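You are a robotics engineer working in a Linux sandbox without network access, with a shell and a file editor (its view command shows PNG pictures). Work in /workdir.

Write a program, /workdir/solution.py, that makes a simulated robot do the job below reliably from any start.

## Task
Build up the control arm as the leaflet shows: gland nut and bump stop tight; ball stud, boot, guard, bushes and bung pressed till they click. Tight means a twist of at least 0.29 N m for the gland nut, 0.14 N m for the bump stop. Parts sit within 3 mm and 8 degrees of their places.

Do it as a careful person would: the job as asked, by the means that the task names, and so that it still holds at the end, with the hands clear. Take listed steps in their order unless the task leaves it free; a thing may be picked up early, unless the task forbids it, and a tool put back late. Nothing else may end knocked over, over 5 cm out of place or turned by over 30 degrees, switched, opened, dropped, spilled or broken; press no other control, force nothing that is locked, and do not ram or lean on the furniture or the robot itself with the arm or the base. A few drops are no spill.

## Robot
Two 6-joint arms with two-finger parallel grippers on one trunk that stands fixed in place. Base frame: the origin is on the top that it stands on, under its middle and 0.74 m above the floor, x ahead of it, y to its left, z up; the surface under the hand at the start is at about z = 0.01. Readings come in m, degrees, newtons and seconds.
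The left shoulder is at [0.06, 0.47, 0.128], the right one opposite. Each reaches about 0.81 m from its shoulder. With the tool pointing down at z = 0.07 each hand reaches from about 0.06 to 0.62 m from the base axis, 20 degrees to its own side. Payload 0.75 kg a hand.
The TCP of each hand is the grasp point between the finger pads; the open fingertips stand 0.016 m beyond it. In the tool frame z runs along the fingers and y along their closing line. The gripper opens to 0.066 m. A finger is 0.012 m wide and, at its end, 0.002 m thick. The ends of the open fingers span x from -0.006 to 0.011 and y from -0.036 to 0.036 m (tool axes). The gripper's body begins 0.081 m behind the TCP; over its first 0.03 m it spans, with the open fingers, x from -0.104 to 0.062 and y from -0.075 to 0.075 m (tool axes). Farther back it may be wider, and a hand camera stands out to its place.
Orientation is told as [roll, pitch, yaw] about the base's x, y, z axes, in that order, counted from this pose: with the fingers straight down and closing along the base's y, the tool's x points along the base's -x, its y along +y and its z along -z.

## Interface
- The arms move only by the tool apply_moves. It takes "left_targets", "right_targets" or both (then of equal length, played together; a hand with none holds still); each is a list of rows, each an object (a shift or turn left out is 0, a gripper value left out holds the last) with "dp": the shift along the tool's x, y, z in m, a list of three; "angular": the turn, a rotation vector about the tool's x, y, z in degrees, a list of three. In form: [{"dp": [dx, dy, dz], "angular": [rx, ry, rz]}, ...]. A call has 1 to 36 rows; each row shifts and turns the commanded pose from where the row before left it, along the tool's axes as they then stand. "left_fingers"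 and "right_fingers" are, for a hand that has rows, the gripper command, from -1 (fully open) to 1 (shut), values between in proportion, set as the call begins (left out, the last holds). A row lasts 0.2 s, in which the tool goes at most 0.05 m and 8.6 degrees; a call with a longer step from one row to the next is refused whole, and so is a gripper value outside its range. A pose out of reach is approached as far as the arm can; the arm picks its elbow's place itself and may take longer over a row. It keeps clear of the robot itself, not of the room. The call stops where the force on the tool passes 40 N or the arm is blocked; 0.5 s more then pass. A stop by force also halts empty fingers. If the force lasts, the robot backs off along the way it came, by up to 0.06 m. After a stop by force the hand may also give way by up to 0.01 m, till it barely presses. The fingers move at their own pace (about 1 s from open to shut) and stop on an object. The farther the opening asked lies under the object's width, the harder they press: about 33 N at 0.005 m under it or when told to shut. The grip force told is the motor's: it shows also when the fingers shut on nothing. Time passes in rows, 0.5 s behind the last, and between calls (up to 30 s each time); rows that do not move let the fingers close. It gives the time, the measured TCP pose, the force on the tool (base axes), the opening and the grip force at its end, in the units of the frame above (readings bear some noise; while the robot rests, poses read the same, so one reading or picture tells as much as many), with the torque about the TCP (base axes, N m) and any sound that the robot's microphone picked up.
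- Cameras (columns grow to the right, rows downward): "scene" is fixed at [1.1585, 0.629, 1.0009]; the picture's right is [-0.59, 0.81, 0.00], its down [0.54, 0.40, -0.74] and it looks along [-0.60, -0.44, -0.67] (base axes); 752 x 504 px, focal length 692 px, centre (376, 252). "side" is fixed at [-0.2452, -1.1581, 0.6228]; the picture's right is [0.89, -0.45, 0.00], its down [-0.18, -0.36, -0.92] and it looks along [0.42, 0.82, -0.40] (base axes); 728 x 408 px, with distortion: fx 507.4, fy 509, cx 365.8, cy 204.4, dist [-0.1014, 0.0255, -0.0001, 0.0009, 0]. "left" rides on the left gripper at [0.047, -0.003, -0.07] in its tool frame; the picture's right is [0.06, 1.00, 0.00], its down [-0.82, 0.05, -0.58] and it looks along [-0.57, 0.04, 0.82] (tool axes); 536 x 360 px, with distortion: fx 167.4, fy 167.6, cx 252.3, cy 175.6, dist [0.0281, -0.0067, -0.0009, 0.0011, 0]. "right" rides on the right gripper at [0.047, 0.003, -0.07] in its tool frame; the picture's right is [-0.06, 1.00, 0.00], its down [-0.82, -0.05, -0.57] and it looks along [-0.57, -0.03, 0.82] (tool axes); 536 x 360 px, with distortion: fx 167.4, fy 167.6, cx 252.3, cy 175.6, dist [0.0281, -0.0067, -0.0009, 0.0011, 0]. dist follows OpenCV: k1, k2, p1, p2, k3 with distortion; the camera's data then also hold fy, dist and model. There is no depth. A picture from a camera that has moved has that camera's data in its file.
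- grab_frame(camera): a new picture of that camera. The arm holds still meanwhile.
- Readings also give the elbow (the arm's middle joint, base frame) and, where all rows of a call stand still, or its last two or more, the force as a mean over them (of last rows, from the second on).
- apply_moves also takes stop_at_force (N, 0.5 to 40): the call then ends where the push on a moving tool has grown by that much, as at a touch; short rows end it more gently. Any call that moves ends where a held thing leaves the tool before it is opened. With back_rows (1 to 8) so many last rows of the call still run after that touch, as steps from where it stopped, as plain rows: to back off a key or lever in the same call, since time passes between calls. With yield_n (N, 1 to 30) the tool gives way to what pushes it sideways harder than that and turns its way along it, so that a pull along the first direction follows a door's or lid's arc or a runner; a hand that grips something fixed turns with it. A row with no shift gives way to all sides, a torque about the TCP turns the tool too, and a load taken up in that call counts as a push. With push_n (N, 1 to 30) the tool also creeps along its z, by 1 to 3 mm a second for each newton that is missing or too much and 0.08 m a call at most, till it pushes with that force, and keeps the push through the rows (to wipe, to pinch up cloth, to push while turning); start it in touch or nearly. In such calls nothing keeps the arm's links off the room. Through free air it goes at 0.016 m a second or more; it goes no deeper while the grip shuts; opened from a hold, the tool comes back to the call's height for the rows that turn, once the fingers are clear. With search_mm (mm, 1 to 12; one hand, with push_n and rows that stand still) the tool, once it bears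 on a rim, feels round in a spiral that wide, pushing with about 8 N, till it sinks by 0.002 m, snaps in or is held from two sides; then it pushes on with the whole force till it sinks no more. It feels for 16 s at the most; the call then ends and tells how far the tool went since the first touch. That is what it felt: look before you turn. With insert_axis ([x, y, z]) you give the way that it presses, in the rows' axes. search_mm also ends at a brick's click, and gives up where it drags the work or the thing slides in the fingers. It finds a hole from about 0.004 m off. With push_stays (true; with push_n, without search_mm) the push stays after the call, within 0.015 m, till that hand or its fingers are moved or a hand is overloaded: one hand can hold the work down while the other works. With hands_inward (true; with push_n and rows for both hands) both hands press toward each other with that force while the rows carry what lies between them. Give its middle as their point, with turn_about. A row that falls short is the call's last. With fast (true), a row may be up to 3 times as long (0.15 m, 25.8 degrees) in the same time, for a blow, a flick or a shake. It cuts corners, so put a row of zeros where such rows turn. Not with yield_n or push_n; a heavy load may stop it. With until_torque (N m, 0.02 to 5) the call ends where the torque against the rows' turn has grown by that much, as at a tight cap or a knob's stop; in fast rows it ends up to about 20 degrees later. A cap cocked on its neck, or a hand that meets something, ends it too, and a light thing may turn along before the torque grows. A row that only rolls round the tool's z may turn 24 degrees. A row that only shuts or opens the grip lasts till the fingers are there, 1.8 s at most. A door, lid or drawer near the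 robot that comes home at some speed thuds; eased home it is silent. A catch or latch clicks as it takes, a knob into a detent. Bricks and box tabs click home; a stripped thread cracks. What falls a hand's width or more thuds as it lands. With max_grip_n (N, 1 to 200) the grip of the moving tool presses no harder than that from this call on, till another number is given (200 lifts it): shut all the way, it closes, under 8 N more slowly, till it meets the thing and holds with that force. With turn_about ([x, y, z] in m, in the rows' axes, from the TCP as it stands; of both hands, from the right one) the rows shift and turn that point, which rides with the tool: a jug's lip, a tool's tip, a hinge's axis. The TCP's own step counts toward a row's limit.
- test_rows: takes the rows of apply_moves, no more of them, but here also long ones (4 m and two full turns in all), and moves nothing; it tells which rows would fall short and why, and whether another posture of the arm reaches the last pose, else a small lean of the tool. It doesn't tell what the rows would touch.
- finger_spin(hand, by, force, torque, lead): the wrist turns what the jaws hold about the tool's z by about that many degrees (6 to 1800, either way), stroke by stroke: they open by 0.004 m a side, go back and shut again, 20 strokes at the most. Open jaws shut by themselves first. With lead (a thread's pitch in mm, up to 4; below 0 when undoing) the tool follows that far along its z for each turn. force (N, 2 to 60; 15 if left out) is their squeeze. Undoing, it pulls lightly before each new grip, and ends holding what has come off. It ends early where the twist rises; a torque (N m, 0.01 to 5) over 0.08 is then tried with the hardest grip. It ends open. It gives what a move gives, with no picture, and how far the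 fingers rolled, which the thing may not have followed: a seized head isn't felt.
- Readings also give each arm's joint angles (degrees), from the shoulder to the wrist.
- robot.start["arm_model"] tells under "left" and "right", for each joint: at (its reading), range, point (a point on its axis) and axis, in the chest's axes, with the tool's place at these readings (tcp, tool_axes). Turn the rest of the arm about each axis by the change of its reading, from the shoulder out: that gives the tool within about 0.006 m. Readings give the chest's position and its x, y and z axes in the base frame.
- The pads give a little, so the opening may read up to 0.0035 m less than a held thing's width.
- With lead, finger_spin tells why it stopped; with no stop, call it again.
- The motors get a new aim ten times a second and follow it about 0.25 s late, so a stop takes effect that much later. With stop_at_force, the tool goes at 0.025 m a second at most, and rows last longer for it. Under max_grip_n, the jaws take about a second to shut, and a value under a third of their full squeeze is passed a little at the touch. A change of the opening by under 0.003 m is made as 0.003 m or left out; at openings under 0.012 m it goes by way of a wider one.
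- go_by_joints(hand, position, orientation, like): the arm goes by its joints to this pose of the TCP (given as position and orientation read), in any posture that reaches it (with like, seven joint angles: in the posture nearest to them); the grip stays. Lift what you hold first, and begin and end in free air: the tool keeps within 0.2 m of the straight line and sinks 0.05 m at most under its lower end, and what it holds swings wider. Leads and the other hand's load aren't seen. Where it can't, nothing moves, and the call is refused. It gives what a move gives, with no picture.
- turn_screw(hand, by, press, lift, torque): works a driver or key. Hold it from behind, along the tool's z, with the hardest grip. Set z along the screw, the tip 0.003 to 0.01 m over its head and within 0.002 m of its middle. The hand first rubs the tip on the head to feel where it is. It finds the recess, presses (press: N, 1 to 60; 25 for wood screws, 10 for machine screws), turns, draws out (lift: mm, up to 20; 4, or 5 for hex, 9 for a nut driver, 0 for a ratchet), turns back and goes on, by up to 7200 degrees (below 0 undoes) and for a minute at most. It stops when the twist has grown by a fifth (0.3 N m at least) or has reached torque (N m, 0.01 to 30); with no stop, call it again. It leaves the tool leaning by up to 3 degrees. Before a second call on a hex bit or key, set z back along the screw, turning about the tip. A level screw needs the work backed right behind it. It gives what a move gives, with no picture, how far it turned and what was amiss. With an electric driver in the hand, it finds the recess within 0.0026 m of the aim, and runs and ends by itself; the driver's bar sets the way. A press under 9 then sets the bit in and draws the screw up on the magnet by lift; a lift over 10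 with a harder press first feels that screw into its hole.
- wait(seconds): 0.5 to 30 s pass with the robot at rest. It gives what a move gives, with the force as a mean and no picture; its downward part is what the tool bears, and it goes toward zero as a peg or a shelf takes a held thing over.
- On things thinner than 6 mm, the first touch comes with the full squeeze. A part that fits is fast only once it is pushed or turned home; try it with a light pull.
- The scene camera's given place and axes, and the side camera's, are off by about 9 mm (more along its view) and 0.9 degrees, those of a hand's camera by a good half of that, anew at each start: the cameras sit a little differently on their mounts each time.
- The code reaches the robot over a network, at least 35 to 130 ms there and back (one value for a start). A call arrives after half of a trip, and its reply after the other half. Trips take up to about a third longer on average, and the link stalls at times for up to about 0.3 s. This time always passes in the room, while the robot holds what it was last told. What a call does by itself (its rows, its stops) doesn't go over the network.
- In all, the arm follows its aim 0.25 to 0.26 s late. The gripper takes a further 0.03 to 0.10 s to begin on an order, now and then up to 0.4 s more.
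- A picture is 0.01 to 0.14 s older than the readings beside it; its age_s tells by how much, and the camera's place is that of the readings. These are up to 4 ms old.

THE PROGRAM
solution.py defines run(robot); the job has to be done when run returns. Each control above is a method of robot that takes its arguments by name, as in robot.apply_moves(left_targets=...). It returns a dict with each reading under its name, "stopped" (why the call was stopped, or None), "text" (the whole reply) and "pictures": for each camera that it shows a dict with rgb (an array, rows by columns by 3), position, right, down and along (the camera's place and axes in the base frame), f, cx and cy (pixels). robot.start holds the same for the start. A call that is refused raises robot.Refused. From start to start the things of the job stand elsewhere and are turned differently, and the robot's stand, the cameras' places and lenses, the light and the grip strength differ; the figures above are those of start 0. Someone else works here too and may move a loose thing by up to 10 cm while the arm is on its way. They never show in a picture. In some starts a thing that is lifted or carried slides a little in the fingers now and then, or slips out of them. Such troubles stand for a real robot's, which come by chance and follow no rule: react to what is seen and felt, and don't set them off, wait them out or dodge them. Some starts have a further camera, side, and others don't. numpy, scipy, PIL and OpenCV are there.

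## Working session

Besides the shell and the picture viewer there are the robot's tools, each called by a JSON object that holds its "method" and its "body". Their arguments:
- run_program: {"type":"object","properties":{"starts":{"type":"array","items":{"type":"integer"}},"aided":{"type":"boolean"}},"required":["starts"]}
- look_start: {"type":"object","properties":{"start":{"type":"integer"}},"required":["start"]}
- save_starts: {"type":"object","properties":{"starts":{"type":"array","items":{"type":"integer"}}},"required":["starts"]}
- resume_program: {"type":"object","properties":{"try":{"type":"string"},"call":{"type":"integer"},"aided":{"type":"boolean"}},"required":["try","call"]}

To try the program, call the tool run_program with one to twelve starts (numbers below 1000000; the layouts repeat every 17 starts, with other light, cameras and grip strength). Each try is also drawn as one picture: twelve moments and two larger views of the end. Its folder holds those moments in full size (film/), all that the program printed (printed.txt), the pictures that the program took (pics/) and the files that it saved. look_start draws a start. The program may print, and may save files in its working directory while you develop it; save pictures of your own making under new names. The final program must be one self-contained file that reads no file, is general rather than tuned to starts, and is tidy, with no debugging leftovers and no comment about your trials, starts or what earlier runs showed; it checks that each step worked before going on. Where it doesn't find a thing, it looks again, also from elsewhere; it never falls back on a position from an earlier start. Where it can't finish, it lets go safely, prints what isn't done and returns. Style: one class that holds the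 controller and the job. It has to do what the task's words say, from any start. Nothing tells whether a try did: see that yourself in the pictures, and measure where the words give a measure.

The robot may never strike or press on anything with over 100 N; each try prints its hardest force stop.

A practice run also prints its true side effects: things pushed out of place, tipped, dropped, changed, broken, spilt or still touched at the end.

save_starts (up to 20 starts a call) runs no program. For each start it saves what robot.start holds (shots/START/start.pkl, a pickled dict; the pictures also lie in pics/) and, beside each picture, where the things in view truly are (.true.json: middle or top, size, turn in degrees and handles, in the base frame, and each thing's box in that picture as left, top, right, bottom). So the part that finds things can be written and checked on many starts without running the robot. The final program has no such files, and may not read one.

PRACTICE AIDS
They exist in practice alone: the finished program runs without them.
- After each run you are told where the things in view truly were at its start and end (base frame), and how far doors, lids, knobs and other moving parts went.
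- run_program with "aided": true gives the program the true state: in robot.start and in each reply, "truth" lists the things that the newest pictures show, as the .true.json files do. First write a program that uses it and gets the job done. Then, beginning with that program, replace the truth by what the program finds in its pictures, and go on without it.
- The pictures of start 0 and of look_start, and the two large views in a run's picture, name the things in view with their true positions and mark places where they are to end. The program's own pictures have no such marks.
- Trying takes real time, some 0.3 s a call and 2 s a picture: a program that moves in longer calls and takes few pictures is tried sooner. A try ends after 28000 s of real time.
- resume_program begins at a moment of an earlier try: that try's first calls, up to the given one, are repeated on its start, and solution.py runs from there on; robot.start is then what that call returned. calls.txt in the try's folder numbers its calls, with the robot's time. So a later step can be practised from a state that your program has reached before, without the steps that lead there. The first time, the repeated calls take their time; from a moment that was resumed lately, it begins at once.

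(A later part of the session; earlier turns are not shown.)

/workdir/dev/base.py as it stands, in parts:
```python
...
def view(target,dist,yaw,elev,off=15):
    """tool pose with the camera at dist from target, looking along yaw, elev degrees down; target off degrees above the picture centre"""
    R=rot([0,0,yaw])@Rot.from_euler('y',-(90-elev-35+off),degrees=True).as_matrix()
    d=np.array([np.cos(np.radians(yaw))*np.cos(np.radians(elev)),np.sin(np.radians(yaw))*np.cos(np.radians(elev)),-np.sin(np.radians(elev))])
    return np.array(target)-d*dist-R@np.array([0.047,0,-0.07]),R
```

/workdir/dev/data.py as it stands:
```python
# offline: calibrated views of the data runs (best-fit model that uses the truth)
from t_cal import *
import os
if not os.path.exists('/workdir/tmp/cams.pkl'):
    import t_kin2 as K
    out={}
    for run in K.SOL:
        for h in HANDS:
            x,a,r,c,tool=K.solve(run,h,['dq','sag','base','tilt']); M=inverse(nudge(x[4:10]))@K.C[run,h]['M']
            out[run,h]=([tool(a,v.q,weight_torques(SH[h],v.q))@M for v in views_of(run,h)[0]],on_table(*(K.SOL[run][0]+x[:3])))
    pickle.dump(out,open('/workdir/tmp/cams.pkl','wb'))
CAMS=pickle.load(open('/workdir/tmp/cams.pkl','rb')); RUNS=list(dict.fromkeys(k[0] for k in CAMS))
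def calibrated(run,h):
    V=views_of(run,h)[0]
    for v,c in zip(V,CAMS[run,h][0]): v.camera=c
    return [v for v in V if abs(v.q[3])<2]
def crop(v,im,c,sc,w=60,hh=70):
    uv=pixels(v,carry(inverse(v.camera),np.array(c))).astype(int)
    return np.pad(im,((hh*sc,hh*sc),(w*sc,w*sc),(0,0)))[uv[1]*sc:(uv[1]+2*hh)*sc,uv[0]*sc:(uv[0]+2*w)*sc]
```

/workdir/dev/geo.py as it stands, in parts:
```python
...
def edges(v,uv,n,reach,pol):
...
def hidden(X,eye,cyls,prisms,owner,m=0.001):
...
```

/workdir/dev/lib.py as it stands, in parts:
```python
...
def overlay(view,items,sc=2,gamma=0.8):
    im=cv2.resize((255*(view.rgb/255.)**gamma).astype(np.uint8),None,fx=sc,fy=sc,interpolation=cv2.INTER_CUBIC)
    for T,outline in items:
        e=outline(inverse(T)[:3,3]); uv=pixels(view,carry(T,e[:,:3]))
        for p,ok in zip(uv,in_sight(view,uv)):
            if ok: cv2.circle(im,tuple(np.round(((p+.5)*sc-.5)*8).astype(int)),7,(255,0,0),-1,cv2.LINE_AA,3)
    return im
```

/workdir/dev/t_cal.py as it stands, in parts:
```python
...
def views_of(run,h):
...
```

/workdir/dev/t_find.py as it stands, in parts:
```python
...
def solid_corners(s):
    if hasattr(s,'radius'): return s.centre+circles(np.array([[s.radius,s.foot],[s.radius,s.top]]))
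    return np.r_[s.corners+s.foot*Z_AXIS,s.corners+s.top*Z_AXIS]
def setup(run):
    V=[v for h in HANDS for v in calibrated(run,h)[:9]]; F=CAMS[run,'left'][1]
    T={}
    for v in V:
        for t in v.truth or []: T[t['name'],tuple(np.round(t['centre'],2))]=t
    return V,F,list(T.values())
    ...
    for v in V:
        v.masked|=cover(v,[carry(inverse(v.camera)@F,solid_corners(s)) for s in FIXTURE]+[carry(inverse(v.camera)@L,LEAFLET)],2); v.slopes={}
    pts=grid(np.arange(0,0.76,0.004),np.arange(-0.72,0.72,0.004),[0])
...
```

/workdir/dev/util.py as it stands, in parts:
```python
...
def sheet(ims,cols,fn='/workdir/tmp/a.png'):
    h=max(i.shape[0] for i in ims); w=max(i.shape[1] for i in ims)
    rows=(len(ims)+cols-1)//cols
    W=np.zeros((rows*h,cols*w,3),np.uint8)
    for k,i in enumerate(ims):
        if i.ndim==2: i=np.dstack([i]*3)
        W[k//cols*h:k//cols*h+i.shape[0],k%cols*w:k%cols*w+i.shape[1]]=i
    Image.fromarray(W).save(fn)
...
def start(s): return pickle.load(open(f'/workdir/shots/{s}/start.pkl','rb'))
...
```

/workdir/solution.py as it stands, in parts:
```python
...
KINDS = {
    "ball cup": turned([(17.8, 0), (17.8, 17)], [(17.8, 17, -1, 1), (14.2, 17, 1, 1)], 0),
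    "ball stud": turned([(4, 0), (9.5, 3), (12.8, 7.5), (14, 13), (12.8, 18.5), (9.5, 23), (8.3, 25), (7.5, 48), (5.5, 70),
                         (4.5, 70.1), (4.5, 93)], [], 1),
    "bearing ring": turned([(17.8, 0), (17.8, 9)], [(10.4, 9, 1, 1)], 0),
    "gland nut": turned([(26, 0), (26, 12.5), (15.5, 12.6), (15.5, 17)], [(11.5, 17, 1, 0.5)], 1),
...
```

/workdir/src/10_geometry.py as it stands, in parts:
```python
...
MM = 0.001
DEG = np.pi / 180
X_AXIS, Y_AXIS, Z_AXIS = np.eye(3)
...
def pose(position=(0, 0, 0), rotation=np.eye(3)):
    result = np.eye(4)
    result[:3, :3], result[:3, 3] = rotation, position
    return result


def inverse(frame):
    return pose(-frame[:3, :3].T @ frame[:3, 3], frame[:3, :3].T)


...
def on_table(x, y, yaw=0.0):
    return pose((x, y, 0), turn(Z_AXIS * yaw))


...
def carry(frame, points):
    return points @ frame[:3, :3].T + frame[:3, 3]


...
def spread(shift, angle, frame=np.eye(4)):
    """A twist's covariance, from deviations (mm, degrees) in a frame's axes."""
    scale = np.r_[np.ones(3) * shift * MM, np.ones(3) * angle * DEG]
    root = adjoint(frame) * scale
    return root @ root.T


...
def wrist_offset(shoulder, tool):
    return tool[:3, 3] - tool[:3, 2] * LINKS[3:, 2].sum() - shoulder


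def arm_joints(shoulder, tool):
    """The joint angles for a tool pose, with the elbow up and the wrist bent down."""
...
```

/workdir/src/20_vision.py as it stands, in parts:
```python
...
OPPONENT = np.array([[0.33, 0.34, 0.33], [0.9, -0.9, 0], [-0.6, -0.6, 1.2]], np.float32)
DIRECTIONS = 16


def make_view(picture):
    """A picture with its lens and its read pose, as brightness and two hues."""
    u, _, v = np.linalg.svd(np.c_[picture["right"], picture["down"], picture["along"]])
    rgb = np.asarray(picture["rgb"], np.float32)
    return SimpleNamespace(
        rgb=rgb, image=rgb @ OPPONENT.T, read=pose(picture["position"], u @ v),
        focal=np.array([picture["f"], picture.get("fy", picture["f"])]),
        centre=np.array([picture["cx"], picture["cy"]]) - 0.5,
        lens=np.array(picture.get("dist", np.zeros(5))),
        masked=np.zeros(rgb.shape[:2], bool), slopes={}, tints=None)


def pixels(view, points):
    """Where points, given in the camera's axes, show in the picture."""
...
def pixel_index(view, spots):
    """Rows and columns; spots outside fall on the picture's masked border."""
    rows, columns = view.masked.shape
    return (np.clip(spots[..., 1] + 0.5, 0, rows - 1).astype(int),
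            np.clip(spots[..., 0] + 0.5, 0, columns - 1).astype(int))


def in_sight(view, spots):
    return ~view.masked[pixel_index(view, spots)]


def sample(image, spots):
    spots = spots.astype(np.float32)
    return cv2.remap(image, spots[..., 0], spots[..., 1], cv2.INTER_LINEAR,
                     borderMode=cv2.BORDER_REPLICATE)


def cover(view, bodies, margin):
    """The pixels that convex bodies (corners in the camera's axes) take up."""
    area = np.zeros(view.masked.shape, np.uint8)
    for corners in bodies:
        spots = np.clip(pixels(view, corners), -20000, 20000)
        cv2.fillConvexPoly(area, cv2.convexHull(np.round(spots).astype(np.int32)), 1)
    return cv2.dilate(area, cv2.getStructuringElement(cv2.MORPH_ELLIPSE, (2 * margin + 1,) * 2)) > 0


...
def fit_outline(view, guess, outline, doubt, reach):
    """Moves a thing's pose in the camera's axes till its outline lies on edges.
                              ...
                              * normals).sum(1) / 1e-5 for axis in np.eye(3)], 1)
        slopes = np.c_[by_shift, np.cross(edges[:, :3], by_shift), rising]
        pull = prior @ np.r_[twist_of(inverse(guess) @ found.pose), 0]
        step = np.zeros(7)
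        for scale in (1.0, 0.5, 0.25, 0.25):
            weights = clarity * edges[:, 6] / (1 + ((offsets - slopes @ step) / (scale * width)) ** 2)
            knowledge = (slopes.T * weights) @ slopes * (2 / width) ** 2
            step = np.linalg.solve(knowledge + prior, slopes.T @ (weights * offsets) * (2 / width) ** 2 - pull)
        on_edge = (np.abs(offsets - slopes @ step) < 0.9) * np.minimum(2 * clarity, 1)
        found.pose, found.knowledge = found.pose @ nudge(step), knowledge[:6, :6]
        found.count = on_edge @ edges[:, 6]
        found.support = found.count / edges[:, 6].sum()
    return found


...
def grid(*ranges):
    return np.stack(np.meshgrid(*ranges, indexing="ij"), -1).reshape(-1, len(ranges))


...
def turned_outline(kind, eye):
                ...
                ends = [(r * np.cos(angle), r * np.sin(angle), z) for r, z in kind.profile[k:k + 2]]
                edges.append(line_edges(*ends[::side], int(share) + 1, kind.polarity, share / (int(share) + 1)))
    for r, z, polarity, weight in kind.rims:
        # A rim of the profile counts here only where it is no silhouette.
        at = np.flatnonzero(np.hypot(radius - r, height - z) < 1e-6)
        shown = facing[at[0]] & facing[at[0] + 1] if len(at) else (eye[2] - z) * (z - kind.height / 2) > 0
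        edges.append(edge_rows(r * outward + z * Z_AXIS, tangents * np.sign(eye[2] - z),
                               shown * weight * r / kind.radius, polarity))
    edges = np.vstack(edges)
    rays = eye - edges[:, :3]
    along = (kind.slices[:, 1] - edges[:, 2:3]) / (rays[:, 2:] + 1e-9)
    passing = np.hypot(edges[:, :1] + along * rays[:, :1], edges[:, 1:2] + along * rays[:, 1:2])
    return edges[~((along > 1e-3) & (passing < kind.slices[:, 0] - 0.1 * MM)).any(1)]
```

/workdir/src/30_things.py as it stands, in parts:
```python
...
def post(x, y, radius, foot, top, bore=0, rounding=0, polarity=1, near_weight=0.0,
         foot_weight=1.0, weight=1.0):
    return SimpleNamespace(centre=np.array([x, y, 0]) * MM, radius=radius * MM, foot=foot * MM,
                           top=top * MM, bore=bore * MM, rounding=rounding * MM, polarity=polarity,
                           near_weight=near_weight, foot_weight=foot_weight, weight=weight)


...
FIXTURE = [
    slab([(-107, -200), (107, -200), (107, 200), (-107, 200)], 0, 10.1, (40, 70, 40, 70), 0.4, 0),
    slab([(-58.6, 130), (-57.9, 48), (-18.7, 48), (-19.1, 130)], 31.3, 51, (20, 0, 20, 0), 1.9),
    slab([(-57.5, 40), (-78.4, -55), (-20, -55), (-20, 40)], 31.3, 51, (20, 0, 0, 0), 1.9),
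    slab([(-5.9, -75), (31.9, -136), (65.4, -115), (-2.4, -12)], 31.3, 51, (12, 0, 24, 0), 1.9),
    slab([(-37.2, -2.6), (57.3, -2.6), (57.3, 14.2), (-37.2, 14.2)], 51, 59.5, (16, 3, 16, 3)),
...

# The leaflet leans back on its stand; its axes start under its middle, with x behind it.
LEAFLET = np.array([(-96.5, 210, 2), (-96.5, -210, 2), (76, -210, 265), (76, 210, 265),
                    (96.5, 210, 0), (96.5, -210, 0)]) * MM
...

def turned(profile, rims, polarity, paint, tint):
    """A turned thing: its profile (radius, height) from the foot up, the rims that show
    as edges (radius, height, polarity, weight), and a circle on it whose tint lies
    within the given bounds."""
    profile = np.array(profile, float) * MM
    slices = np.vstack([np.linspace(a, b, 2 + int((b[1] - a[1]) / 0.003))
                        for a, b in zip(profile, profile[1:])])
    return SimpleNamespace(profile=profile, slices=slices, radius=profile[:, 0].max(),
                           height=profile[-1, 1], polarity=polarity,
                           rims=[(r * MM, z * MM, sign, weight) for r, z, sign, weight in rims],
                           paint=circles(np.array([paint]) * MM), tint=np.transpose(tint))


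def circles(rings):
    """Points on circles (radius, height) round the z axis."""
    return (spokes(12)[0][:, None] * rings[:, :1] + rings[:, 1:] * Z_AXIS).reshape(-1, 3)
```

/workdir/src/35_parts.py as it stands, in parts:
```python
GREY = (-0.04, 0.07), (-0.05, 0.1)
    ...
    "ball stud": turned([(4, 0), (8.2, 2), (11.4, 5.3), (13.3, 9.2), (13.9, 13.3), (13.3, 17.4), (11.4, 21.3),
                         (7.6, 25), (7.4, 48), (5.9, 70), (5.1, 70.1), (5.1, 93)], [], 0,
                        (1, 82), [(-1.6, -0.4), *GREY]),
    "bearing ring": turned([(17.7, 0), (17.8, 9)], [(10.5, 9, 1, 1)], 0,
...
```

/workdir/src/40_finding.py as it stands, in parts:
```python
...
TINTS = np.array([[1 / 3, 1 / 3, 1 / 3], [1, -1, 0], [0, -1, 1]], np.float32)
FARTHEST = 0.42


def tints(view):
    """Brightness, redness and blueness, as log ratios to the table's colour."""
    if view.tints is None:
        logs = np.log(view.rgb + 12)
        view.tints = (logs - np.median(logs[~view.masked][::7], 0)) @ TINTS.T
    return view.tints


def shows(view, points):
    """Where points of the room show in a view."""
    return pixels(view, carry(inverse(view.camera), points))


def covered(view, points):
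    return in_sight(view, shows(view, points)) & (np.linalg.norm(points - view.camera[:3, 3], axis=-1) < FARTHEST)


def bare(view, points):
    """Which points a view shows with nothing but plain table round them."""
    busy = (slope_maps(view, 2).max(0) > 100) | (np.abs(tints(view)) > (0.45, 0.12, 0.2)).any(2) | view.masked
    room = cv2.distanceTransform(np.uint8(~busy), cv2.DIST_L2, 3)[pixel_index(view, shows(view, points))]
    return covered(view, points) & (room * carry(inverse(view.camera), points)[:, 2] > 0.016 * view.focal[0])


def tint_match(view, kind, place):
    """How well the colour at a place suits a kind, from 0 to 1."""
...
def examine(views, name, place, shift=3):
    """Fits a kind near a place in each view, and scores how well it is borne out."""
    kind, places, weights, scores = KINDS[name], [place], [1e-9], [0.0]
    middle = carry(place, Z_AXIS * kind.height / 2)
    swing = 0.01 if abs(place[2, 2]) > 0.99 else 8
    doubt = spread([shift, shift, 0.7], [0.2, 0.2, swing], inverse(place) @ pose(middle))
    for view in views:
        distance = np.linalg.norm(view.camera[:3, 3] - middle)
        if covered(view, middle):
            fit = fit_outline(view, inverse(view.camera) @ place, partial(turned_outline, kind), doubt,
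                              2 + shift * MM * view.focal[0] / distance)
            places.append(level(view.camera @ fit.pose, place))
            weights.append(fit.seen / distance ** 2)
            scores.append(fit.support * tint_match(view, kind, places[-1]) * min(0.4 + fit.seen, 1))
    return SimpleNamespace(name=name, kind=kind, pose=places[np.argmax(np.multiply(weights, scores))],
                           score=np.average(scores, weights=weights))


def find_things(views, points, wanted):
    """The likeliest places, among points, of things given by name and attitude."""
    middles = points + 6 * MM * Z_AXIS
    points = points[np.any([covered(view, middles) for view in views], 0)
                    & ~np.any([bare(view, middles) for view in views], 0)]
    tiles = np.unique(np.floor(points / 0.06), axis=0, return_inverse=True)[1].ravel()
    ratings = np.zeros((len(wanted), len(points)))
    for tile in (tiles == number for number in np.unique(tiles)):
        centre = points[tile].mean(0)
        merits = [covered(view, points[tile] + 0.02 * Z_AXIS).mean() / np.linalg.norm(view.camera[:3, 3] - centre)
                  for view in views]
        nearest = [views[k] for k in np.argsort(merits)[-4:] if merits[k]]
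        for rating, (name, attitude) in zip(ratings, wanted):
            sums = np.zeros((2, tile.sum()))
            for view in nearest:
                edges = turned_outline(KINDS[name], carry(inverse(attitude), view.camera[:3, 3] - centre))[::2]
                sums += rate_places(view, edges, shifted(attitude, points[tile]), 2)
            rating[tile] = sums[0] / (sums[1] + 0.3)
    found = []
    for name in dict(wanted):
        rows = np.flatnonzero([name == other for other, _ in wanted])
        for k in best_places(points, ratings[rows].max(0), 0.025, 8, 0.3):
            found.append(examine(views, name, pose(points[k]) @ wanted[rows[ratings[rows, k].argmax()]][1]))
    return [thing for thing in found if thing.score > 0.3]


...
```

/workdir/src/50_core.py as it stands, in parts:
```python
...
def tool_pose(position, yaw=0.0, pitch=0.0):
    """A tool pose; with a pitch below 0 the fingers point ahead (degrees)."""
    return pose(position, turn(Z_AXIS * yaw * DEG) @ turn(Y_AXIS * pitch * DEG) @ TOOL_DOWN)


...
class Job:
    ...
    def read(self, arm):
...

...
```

View /workdir/tmp/a.png

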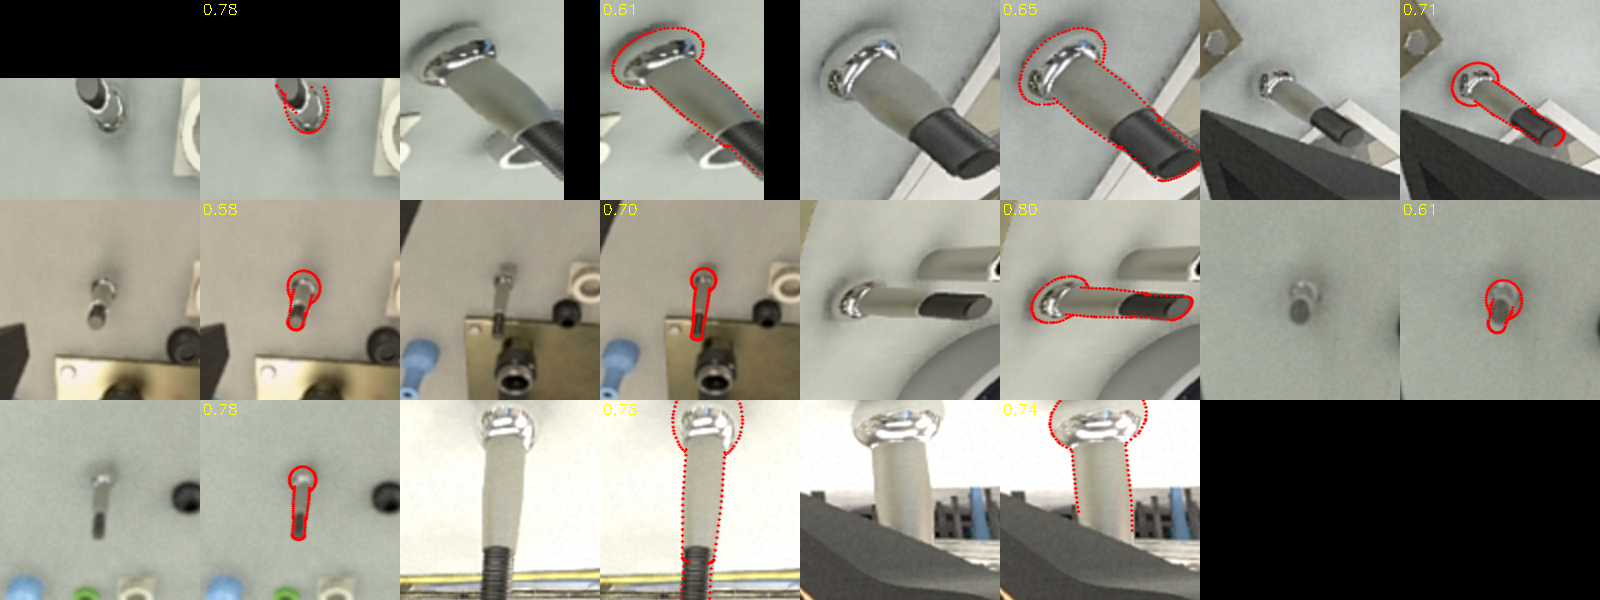

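```bash
cd /workdir; python3 - <<'E'
def sub(f,*pairs):
    s=open(f).read()
    for a,b in zip(pairs[::2],pairs[1::2]):
        assert a in s,(f,a); s=s.replace(a,b)
    open(f,'w').write(s)
open('dev/sub.py','w').write('''def sub(f,*pairs):
    f='/workdir/'+f; s=open(f).read()
    for a,b in zip(pairs[::2],pairs[1::2]):
        assert a in s,(f,a); s=s.replace(a,b)
    open(f,'w').write(s)
''')
sub('src/20_vision.py',"    edges = np.vstack(edges)\n    rays = eye","    edges = np.vstack(edges)\n    if kind.mirror:\n        edges[:, 6:] *= np.where(edges[:, 2:3] < kind.mirror, (0.5, 0), (2, 1))\n    rays = eye",
 "masked=np.zeros(rgb.shape[:2], bool),","masked=np.zeros(rgb.shape[:2], bool), hidden=np.zeros(rgb.shape[:2], bool),",
 "(np.abs(offsets - slopes @ step) < 0.9)","(np.abs(offsets - slopes @ step) < np.clip(0.7 * MM * np.linalg.norm(by_shift, axis=1), 0.9, 1.5))")
sub('src/30_things.py',"paint, tint):","paint, tint, mirror=0):","tint=np.transpose(tint))","tint=np.transpose(tint), mirror=mirror * MM)",
 "# The leaflet leans","MAST = [post(0, 0, 48, 0, 42), post(0, 0, 35, 42, 110), post(0, 0, 20, 110, 700)]\n\n# The leaflet leans",
 "def circles(","""def corners_of(solid):
    if hasattr(solid, "radius"):
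        return solid.centre + circles(np.array([[solid.radius, solid.foot], [solid.radius, solid.top]]))
    return np.r_[solid.corners + solid.foot * Z_AXIS, solid.corners + solid.top * Z_AXIS]


def circles(""")
sub('src/35_parts.py',"(5.9, 70), (5.1, 70.1), (5.1, 93)], [], 0,","(5.9, 70), (5.1, 70.1), (5.1, 92.5)], [(5.1, 70.1, 1, 1)], 1,","[(-1.6, -0.4), *GREY])","[(-1.6, -0.4), *GREY], mirror=70.05)")
sub('src/40_finding.py',"logs[~view.masked][::7]","logs[~(view.masked | view.hidden)][::7]",
"    return in_sight(view, shows(view, points)) & (np.linalg.norm(points - view.camera[:3, 3], axis=-1) < FARTHEST)",
"    spots = pixel_index(view, shows(view, points))\n    return ~view.masked[spots] & ~view.hidden[spots] & (np.linalg.norm(points - view.camera[:3, 3], axis=-1) < FARTHEST)",
"if covered(view, middle):","if covered(view, place[:3, 3]):","points[tile] + 0.02 * Z_AXIS","points[tile]",
"weights.append(fit.seen / distance ** 2)","weights.append((fit.seen / distance) ** 2)")
sub('dev/t_find.py',"v.masked|=cover(v,[carry(inverse(v.camera)@F,solid_corners(s)) for s in FIXTURE]+[carry(inverse(v.camera)@L,LEAFLET)],2); v.slopes={}",
"v.hidden=cover(v,[carry(inverse(v.camera)@F,corners_of(s)) for s in FIXTURE]+[carry(inverse(v.camera)@L,LEAFLET)]+[carry(inverse(v.camera),corners_of(s)) for s in ROB],2)","def setup(","ROB=MAST[:2]+[post(60,y,r,0,h) for y in(470,-470) for r,h in((100,20),(55,150))]\ndef setup(")
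E
cd dev; export OMP_NUM_THREADS=1 OPENBLAS_NUM_THREADS=1; python3 t_find.py 0 > ../tmp/o0 2>&1 & python3 t_find.py 1; wait; cat ../tmp/o0
cat > t_rob.py <<'E'
from t_find import *
from util import start
V,F,T=setup((5,11)); o=partial(solids_outline,ROB+MAST[2:])
ims=[overlay(v,[(inverse(v.camera),o)],1) for v in (V[2],V[3],V[12])]
for c in('scene','side'):
    v=make_view(start(0)['pictures'][c]); ims.append(overlay(v,[(inverse(v.read),o)],1)[:360,190:726] if c=='scene' else overlay(v,[(inverse(v.read),o)],1)[:360,:536])
sheet(ims,3)
E
python3 t_rob.py
```

```text
(5, 2) leaf 0.64 [(array([ 2., -2.]), np.float64(-0.3))] t 4 18  FP [('ball stud', [0.44, -0.61], 0.55), ('ball stud', [0.45, -0.67], 0.55)]
(5, 5) leaf 0.63 [(array([0., 2.]), np.float64(0.1))] t 5 17  ball stud 0.00 ( 0.00); FP [('ball stud', [0.24, -0.61], 0.51), ('bush sleeve', [0.23, -0.67], 0.51)]
(5, 8) leaf 0.65 [(array([2., 0.]), np.float64(-0.2))] t 4 16  joint boot 0.00 ( 0.00); small arm bush 0.00 ( 0.00); FP [('ball stud', [0.23, 0.58], 0.51)]
(5, 10) leaf 0.63 [(array([ 0., -1.]), np.float64(-1.2))] t 4 18  FP [('ball stud', [0.44, 0.61], 0.5)]
(5, 12) leaf 0.65 [(array([-24.,   3.]), np.float64(2.3))] t 4 15  FP [('ball stud', [0.5, 0.58], 0.51), ('bush sleeve', [0.2, 0.57], 0.55)]
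(5, 16) leaf 0.65 [(array([4., 2.]), np.float64(-0.4))] t 4 16  FP [('ball stud', [0.5, 0.57], 0.5), ('bush sleeve', [0.2, 0.57], 0.58)]
(5, 1) leaf 0.65 [(array([4., 0.]), np.float64(-0.1))] t 4 16  FP [('ball stud', [0.27, -0.66], 0.53)]
(5, 4) leaf 0.63 [(array([ 3., -2.]), np.float64(-0.5))] t 4 17  FP [('ball stud', [0.42, 0.66], 0.54), ('ball stud', [0.26, 0.67], 0.54)]
(5, 6) leaf 0.63 [(array([ 1., -1.]), np.float64(-0.1))] t 4 18  FP [('ball stud', [0.18, 0.58], 0.59), ('bush sleeve', [0.22, 0.59], 0.53)]
(5, 9) leaf 0.65 [(array([2., 1.]), np.float64(0.8))] t 4 17  drain bung 0.62 ( 0.00); FP [('ball stud', [0.22, -0.58], 0.55), ('ball stud', [0.46, -0.59], 0.63)]
(5, 11) leaf 0.6 [(array([ 0., -4.]), np.float64(-0.7))] t 4 16  gland nut 0.00 ( 0.00); FP [('ball stud', [0.48, 0.58], 0.55), ('ball stud', [0.18, 0.59], 0.53)]
(5, 14) leaf 0.61 [(array([-1.,  1.]), np.float64(0.0))] t 4 17  FP [('ball stud', [0.24, 0.65], 0.54), ('ball stud', [0.58, -0.66], 0.56)]
```

View /workdir/tmp/a.png

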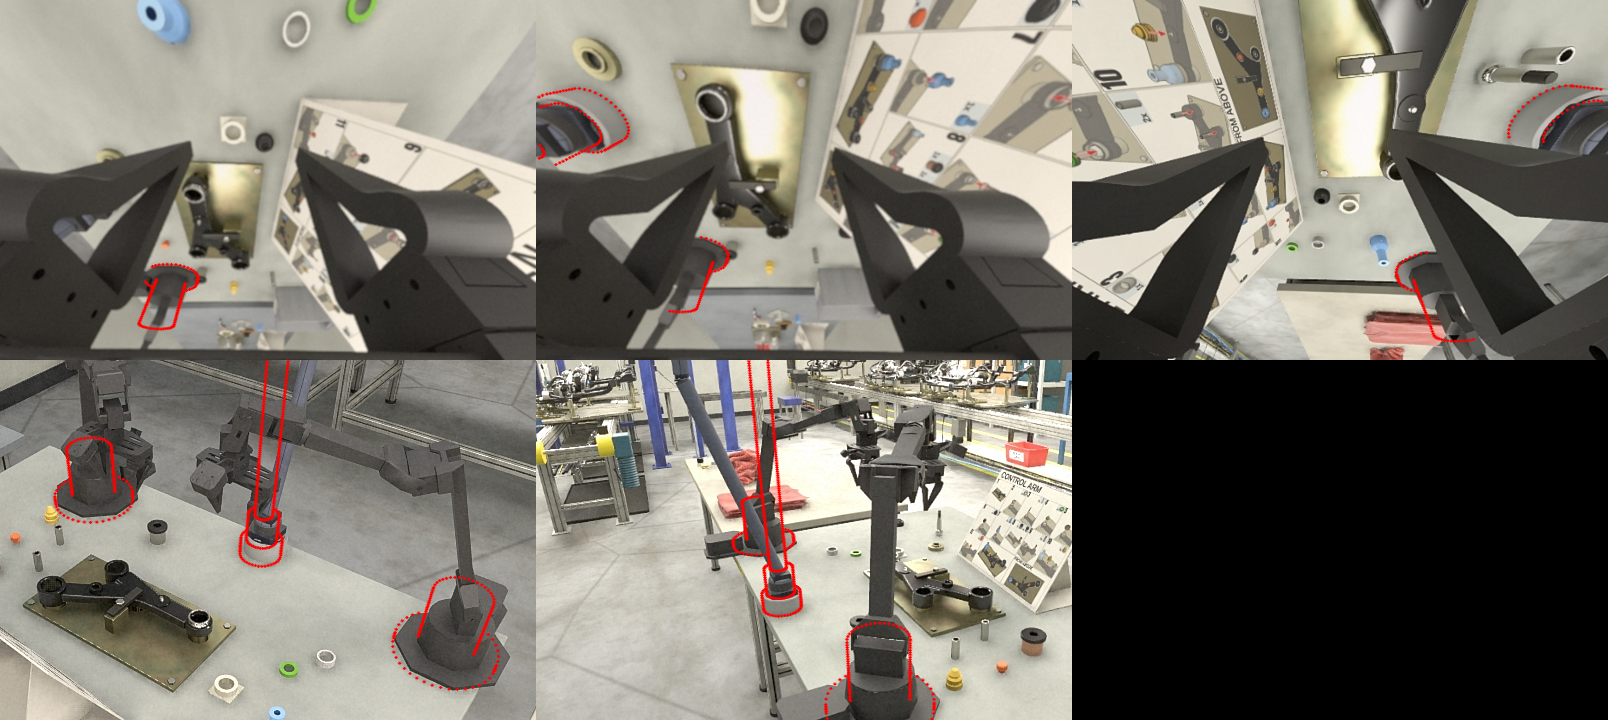

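```bash
cd /workdir/dev; python3 - <<'E'
from sub import sub
sub('src/20_vision.py',"""        spots = np.clip(pixels(view, corners), -20000, 20000)
        cv2.fillConvexPoly(area, cv2.convexHull(np.round(spots).astype(np.int32)), 1)
""","""        ahead, behind = corners[corners[:, 2] > NEAREST], corners[corners[:, 2] <= NEAREST, None]
        if len(ahead):
            cuts = ahead + (behind - ahead) * (ahead[:, 2:] - NEAREST) / (ahead - behind)[..., 2:]
            spots = pixels(view, np.r_[ahead, cuts.reshape(-1, 3)])
            cv2.fillConvexPoly(area, cv2.convexHull(np.round(spots).astype(np.int32)), 1)
""","DIRECTIONS = 16\n","DIRECTIONS = 16\nNEAREST, FARTHEST = 0.005, 0.42\n")
sub('src/40_finding.py',"FARTHEST = 0.42\n","")
sub('src/30_things.py',", post(0, 0, 20, 110, 700)]",", post(-25, 0, 35, 110, 250)]")
sub('dev/t_find.py',"MAST[:2]","MAST")
E
export OMP_NUM_THREADS=1 OPENBLAS_NUM_THREADS=1; python3 t_find.py 0 > ../tmp/o0 2>&1 & python3 t_find.py 1 | cut -c1-150; wait; cat ../tmp/o0| cut -c1-150
```

```text
(5, 2) leaf 0.64 [(array([ 2., -2.]), np.float64(-0.3))] t 5 17  FP [('ball stud', [0.44, -0.61], 0.55), ('ball stud', [0.45, -0.67], 0.55)]
(5, 5) leaf 0.63 [(array([0., 2.]), np.float64(0.1))] t 5 17  ball stud 0.00 ( 0.00); FP [('ball stud', [0.24, -0.61], 0.51), ('bush sleeve', [0.23, -
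(5, 8) leaf 0.65 [(array([2., 0.]), np.float64(-0.2))] t 5 15  joint boot 0.00 ( 0.00); small arm bush 0.00 ( 0.00); FP [('ball stud', [0.23, 0.58], 0
(5, 10) leaf 0.63 [(array([ 0., -1.]), np.float64(-1.2))] t 4 18  FP [('ball stud', [0.44, 0.61], 0.5)]
(5, 12) leaf 0.65 [(array([-24.,   3.]), np.float64(2.3))] t 4 15  FP [('ball stud', [0.5, 0.58], 0.51), ('bush sleeve', [0.2, 0.57], 0.55)]
(5, 16) leaf 0.65 [(array([4., 2.]), np.float64(-0.4))] t 4 17  FP [('ball stud', [0.5, 0.57], 0.5), ('bush sleeve', [0.2, 0.57], 0.58)]
(5, 1) leaf 0.65 [(array([4., 0.]), np.float64(-0.1))] t 4 15  FP [('ball stud', [0.27, -0.66], 0.53)]
(5, 4) leaf 0.63 [(array([ 3., -2.]), np.float64(-0.5))] t 5 17  FP [('ball stud', [0.42, 0.66], 0.54), ('ball stud', [0.26, 0.67], 0.54)]
(5, 6) leaf 0.63 [(array([ 1., -1.]), np.float64(-0.1))] t 5 17  FP [('ball stud', [0.18, 0.58], 0.59), ('bush sleeve', [0.22, 0.59], 0.53)]
(5, 9) leaf 0.65 [(array([2., 1.]), np.float64(0.8))] t 4 16  drain bung 0.62 ( 0.00); FP [('ball stud', [0.22, -0.58], 0.55), ('ball stud', [0.46, -0
(5, 11) leaf 0.6 [(array([ 0., -4.]), np.float64(-0.7))] t 4 16  gland nut 0.00 ( 0.00); FP [('ball stud', [0.48, 0.58], 0.55), ('ball stud', [0.18, 0
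(5, 14) leaf 0.61 [(array([-1.,  1.]), np.float64(0.0))] t 4 17  FP [('ball stud', [0.24, 0.65], 0.54), ('ball stud', [0.58, -0.66], 0.56)]
```

```bash
cd /workdir/dev; cat > t_dbg.py <<'E'
from t_find import *
for run,name in [((5,5),'ball stud'),((5,8),'joint boot'),((5,8),'small arm bush'),((5,11),'gland nut')]:
    V,F,T=setup(run); c=np.array([t for t in T if t['name']==name][0]['centre'])*[1,1,0]
    print(run,name,c,[(k,round(np.linalg.norm(v.camera[:3,3]-c),2),bool(bare(v,c[None]+[0,0,.006])[0]),round(examine([v],name,pose(c)).score,2)) for k,v in enumerate(V) if in_sight(v,shows(v,c))])
V,F,T=setup((5,5)); pts=grid(np.arange(0,0.76,0.004),np.arange(-0.72,0.72,0.004),[0])
n=sum(covered(v,pts)*1 for v in V).reshape(190,360)[::-1,::-1]
sheet([cv2.resize(np.uint8(np.minimum(n,4)*63),None,fx=2,fy=2,interpolation=0)],1)
E
python3 t_dbg.py | sed 's/np.float64//g'
```

```text
(5, 5) ball stud [0.238 0.317 0.   ] [(0, (0.44), False, (0.0)), (1, (0.34), False, (0.19)), (2, (0.32), False, (0.23)), (4, (0.38), False, (0.22)), (9, (1.0), False, (0.0)), (10, (0.84), False, (0.0)), (11, (0.69), False, (0.0)), (12, (0.54), False, (0.0)), (15, (0.48), False, (0.0)), (17, (0.65), False, (0.0))]
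(5, 8) joint boot [0.632 0.386 0.   ] [(1, (0.42), False, (0.0)), (7, (0.64), False, (0.0)), (9, (1.1), False, (0.0)), (10, (0.95), False, (0.0)), (11, (0.8), False, (0.0)), (14, (0.64), False, (0.0))]
(5, 8) small arm bush [ 0.615 -0.498  0.   ] [(0, (1.19), False, (0.0)), (1, (1.04), False, (0.0)), (2, (0.89), False, (0.0)), (5, (0.73), False, (0.0)), (9, (0.44), False, (0.0)), (10, (0.42), False, (0.0)), (15, (0.63), False, (0.0))]
(5, 11) gland nut [0.06  0.091 0.   ] [(3, (0.43), False, (0.0)), (8, (0.43), False, (0.0)), (9, (0.82), False, (0.0)), (10, (0.68), False, (0.0))]
```

View /workdir/tmp/a.png

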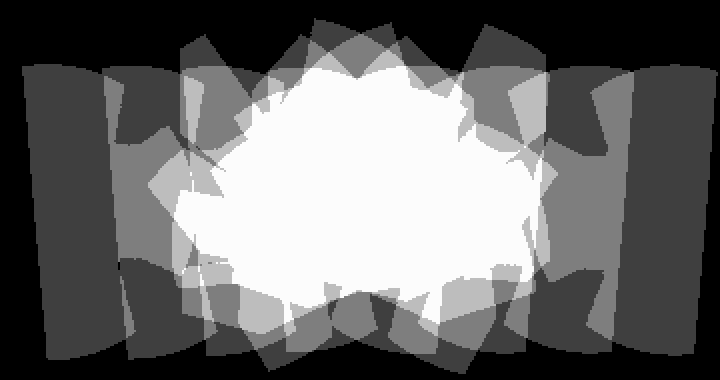

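```bash
cd /workdir/dev; cat > t_dbg.py <<'E'
from t_find import *
ims=[]
for run,name in [((5,5),'ball stud'),((5,14),'ball stud')]:
    V,F,T=setup(run); c=np.array([t for t in T if t['name']==name][0]['centre'])*[1,1,0]; k=KINDS[name]; o=partial(turned_outline,k)
    print([t for t in T if t['name']==name])
    for v in V:
        if covered(v,c):
            f=fit_outline(v,inverse(v.camera)@on_table(*c[:2]),o,spread([3,3,.7],.2),3.5); print(f.support,tint_match(v,k,v.camera@f.pose),np.median(sample(tints(v),shows(v,carry(v.camera@f.pose,k.paint))[None])[0],0))
            ims+=[crop(v,overlay(v,[],3),c,3,40,40),crop(v,overlay(v,[(f.pose,o)],3),c,3,40,40)]
sheet(ims,6)
E
python3 t_dbg.py | sed 's/np.float64//g'
```

```text
[{'name': 'ball stud', 'centre': [0.238, 0.317, 0.047], 'size': [0.028, 0.028, 0.093], 'yaw': -36.0, 'tilt': 0, 'foot_top_z': [0.0, 0.093]}]
0.6565024657443065 0.5 [-1.1805  0.0196 -0.0074]
0.6397404703417319 0.5 [-1.4598  0.0245 -0.0887]
0.6036046012369116 0.5 [-1.0489  0.0371  0.0206]
[{'name': 'ball stud', 'centre': [0.319, 0.412, 0.047], 'size': [0.028, 0.028, 0.093], 'yaw': 48.0, 'tilt': 0, 'foot_top_z': [0.0, 0.093]}]
0.8845203052819947 1.0 [-0.9666  0.0238 -0.0393]
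0.8362798313963862 1.0 [-0.6465  0.0396  0.0137]
```

View /workdir/tmp/a.png

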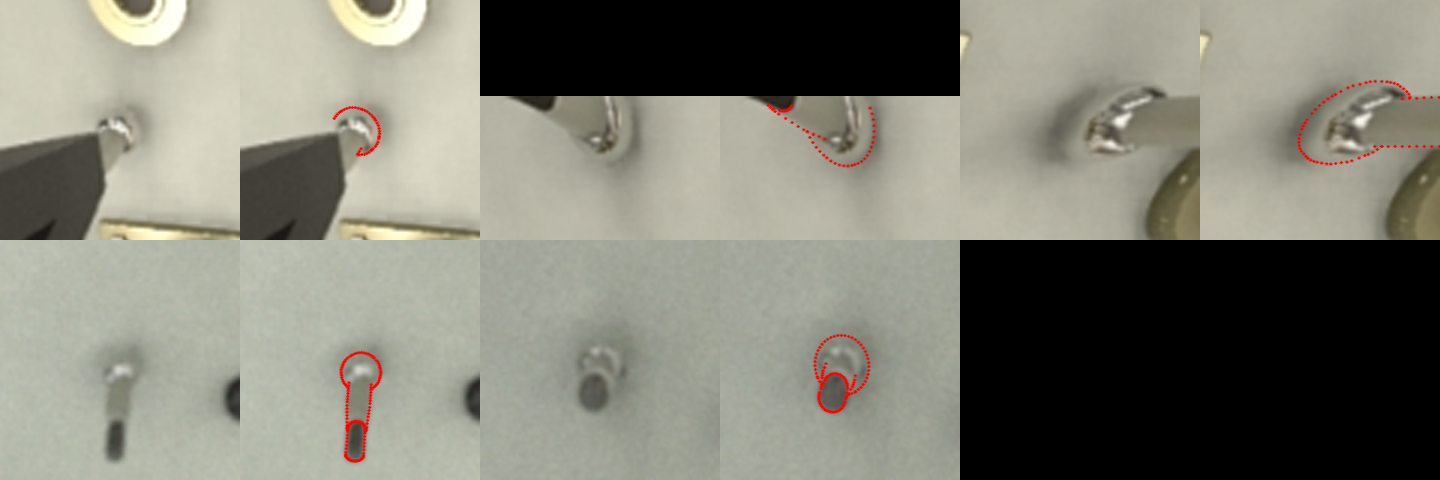

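```bash
cd /workdir/dev; cat > t_cov.py <<'E'
from t_find import *
V,M0,M,_=views_of((5,5),'left'); v=V[0]
pts=grid(np.arange(0.04,0.72,0.01),np.arange(-0.0,0.65,0.01),[0]); d=np.linalg.norm(pts[:,:2]-SH['left'][:2],axis=1)
ok=(d>0.13)&(d<0.7)&(np.linalg.norm(pts,axis=1)>0.07)&~((pts[:,0]>0.6)&(pts[:,1]<0.05))
def cov(p):
    v.camera=tool_pose(p[:3],*p[3:])@M0
    return np.all([covered(v,pts+o) for o in np.r_[circles(np.array([[.02,0]]))[::3],[[0,0,.093],[0,0,.05]]]],0)
G=[(0.3,0.05,0.2,0,0),(0.22, 0, 0.14, 20, -15), (0.22, 0.1, 0.15, -20, -25),(0.4, 0.12, 0.15, -45, 0), (0.36, 0.22, 0.16, -100, -25)]
C=[]
for p in grid(np.arange(0.16,0.6,0.06),np.arange(0.1,0.65,0.08),[0.24],[-90,-45,0,45,90],[-20,0,20]):
    T=tool_pose(p[:3],*p[3:]); w=wrist_offset(SH['left'],T); q=arm_joints(SH['left'],T)
    if np.linalg.norm(w)<0.57 and np.hypot(*w[:2])>0.22 and np.linalg.norm(p[:2]-SH['left'][:2])>0.24 and abs(q[5])<2.3 and q[4]<118*DEG and (p[0]<0.47 or p[1]>0.45): C.append((p,cov(p)))
n=sum(cov(p)*1 for p in G); val=lambda n:(np.array([0,1,1.3,1.35])[np.minimum(n,3)]*ok).sum()
S=[]
for k in range(8): S.append(max(C,key=lambda c:val(n+sum(s[1]*1 for s in S)+c[1])))
for it in range(3):
    for k in range(8):
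        m=n+sum(s[1]*1 for j,s in enumerate(S) if j!=k); S[k]=max(C,key=lambda c:val(m+c[1]))
n=n+sum(s[1]*1 for s in S)
for s in S: print(s[0],(arm_joints(SH['left'],tool_pose(s[0][:3],*s[0][3:]))/DEG).round())
print([(n[ok]==k).mean() for k in range(3)])
from util import start
print(start(0)['arm_model']['left'])
sheet([cv2.resize(np.uint8(np.where(ok,np.minimum(n,3)*80,30)).reshape(-1,65)[::-1,::-1],None,fx=5,fy=5,interpolation=0)],1)
E
python3 t_cov.py | sed 's/np.float64//g'
```

```text
[ 0.46  0.26  0.24 90.   20.  ] [ -20.   13.   73.  -19.   87. -110.]
[ 0.28  0.34  0.24 90.    0.  ] [ -31.  -20.  108.    0.   92. -121.]
[ 0.46  0.42  0.24 45.    0.  ] [ -7.   9.  77.   0.  95. -52.]
[ 0.16  0.18  0.24 45.   20.  ] [ -58.  -14.  105.  -20.   84. -102.]
[ 0.52  0.5   0.24 45.    0.  ] [  4.  22.  58.   0. 101. -41.]
[  0.28   0.58   0.24 -90.     0.  ] [ 27. -21. 109.   0.  92. 117.]
[  0.58   0.5    0.24   0.   -20.  ] [ 4. 19. 64. -1. 77.  4.]
[ 0.16  0.18  0.24  0.   20.  ] [-60.  -5.  95. -17.  99. -61.]
[(0.008633824276282377), (0.1744540375825292), (0.39614017267648555)]
{'at': [60.85, 20.56, 0.0, 52.05, 0.02, 108.25, 60.53], 'range': [[-175.0, 175.0], [-104.0, 70.0], [0.0, 0.0], [2.0, 178.0], [-175.0, 175.0], [-105.0, 126.0], [-175.0, 175.0]], 'point': [[0.06, 0.47, -0.048], [0.06, 0.47, 0.0], [0.06, 0.47, 0.0], [0.1385, 0.3293, 0.26], [0.2315, 0.1626, 0.3198], [0.2779, 0.0793, 0.3497], [0.2771, 0.0806, 0.2449]], 'axis': [[0.0, 0.0, -1.0], [0.8733, 0.4871, 0.0], [0.0, 0.0, 0.0], [0.8733, 0.4871, 0.0], [-0.4649, 0.8334, -0.2989], [0.8734, 0.487, -0.0004], [0.0077, -0.013, 0.9999]], 'slides': [False, False, False, False, False, False, False], 'tcp': [0.2765, 0.0818, 0.1499], 'tool_axes': [[-1.0, 0.0048, 0.0069], [0.0049, 0.9999, 0.0129], [-0.0069, 0.013, -0.9999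]]}
```

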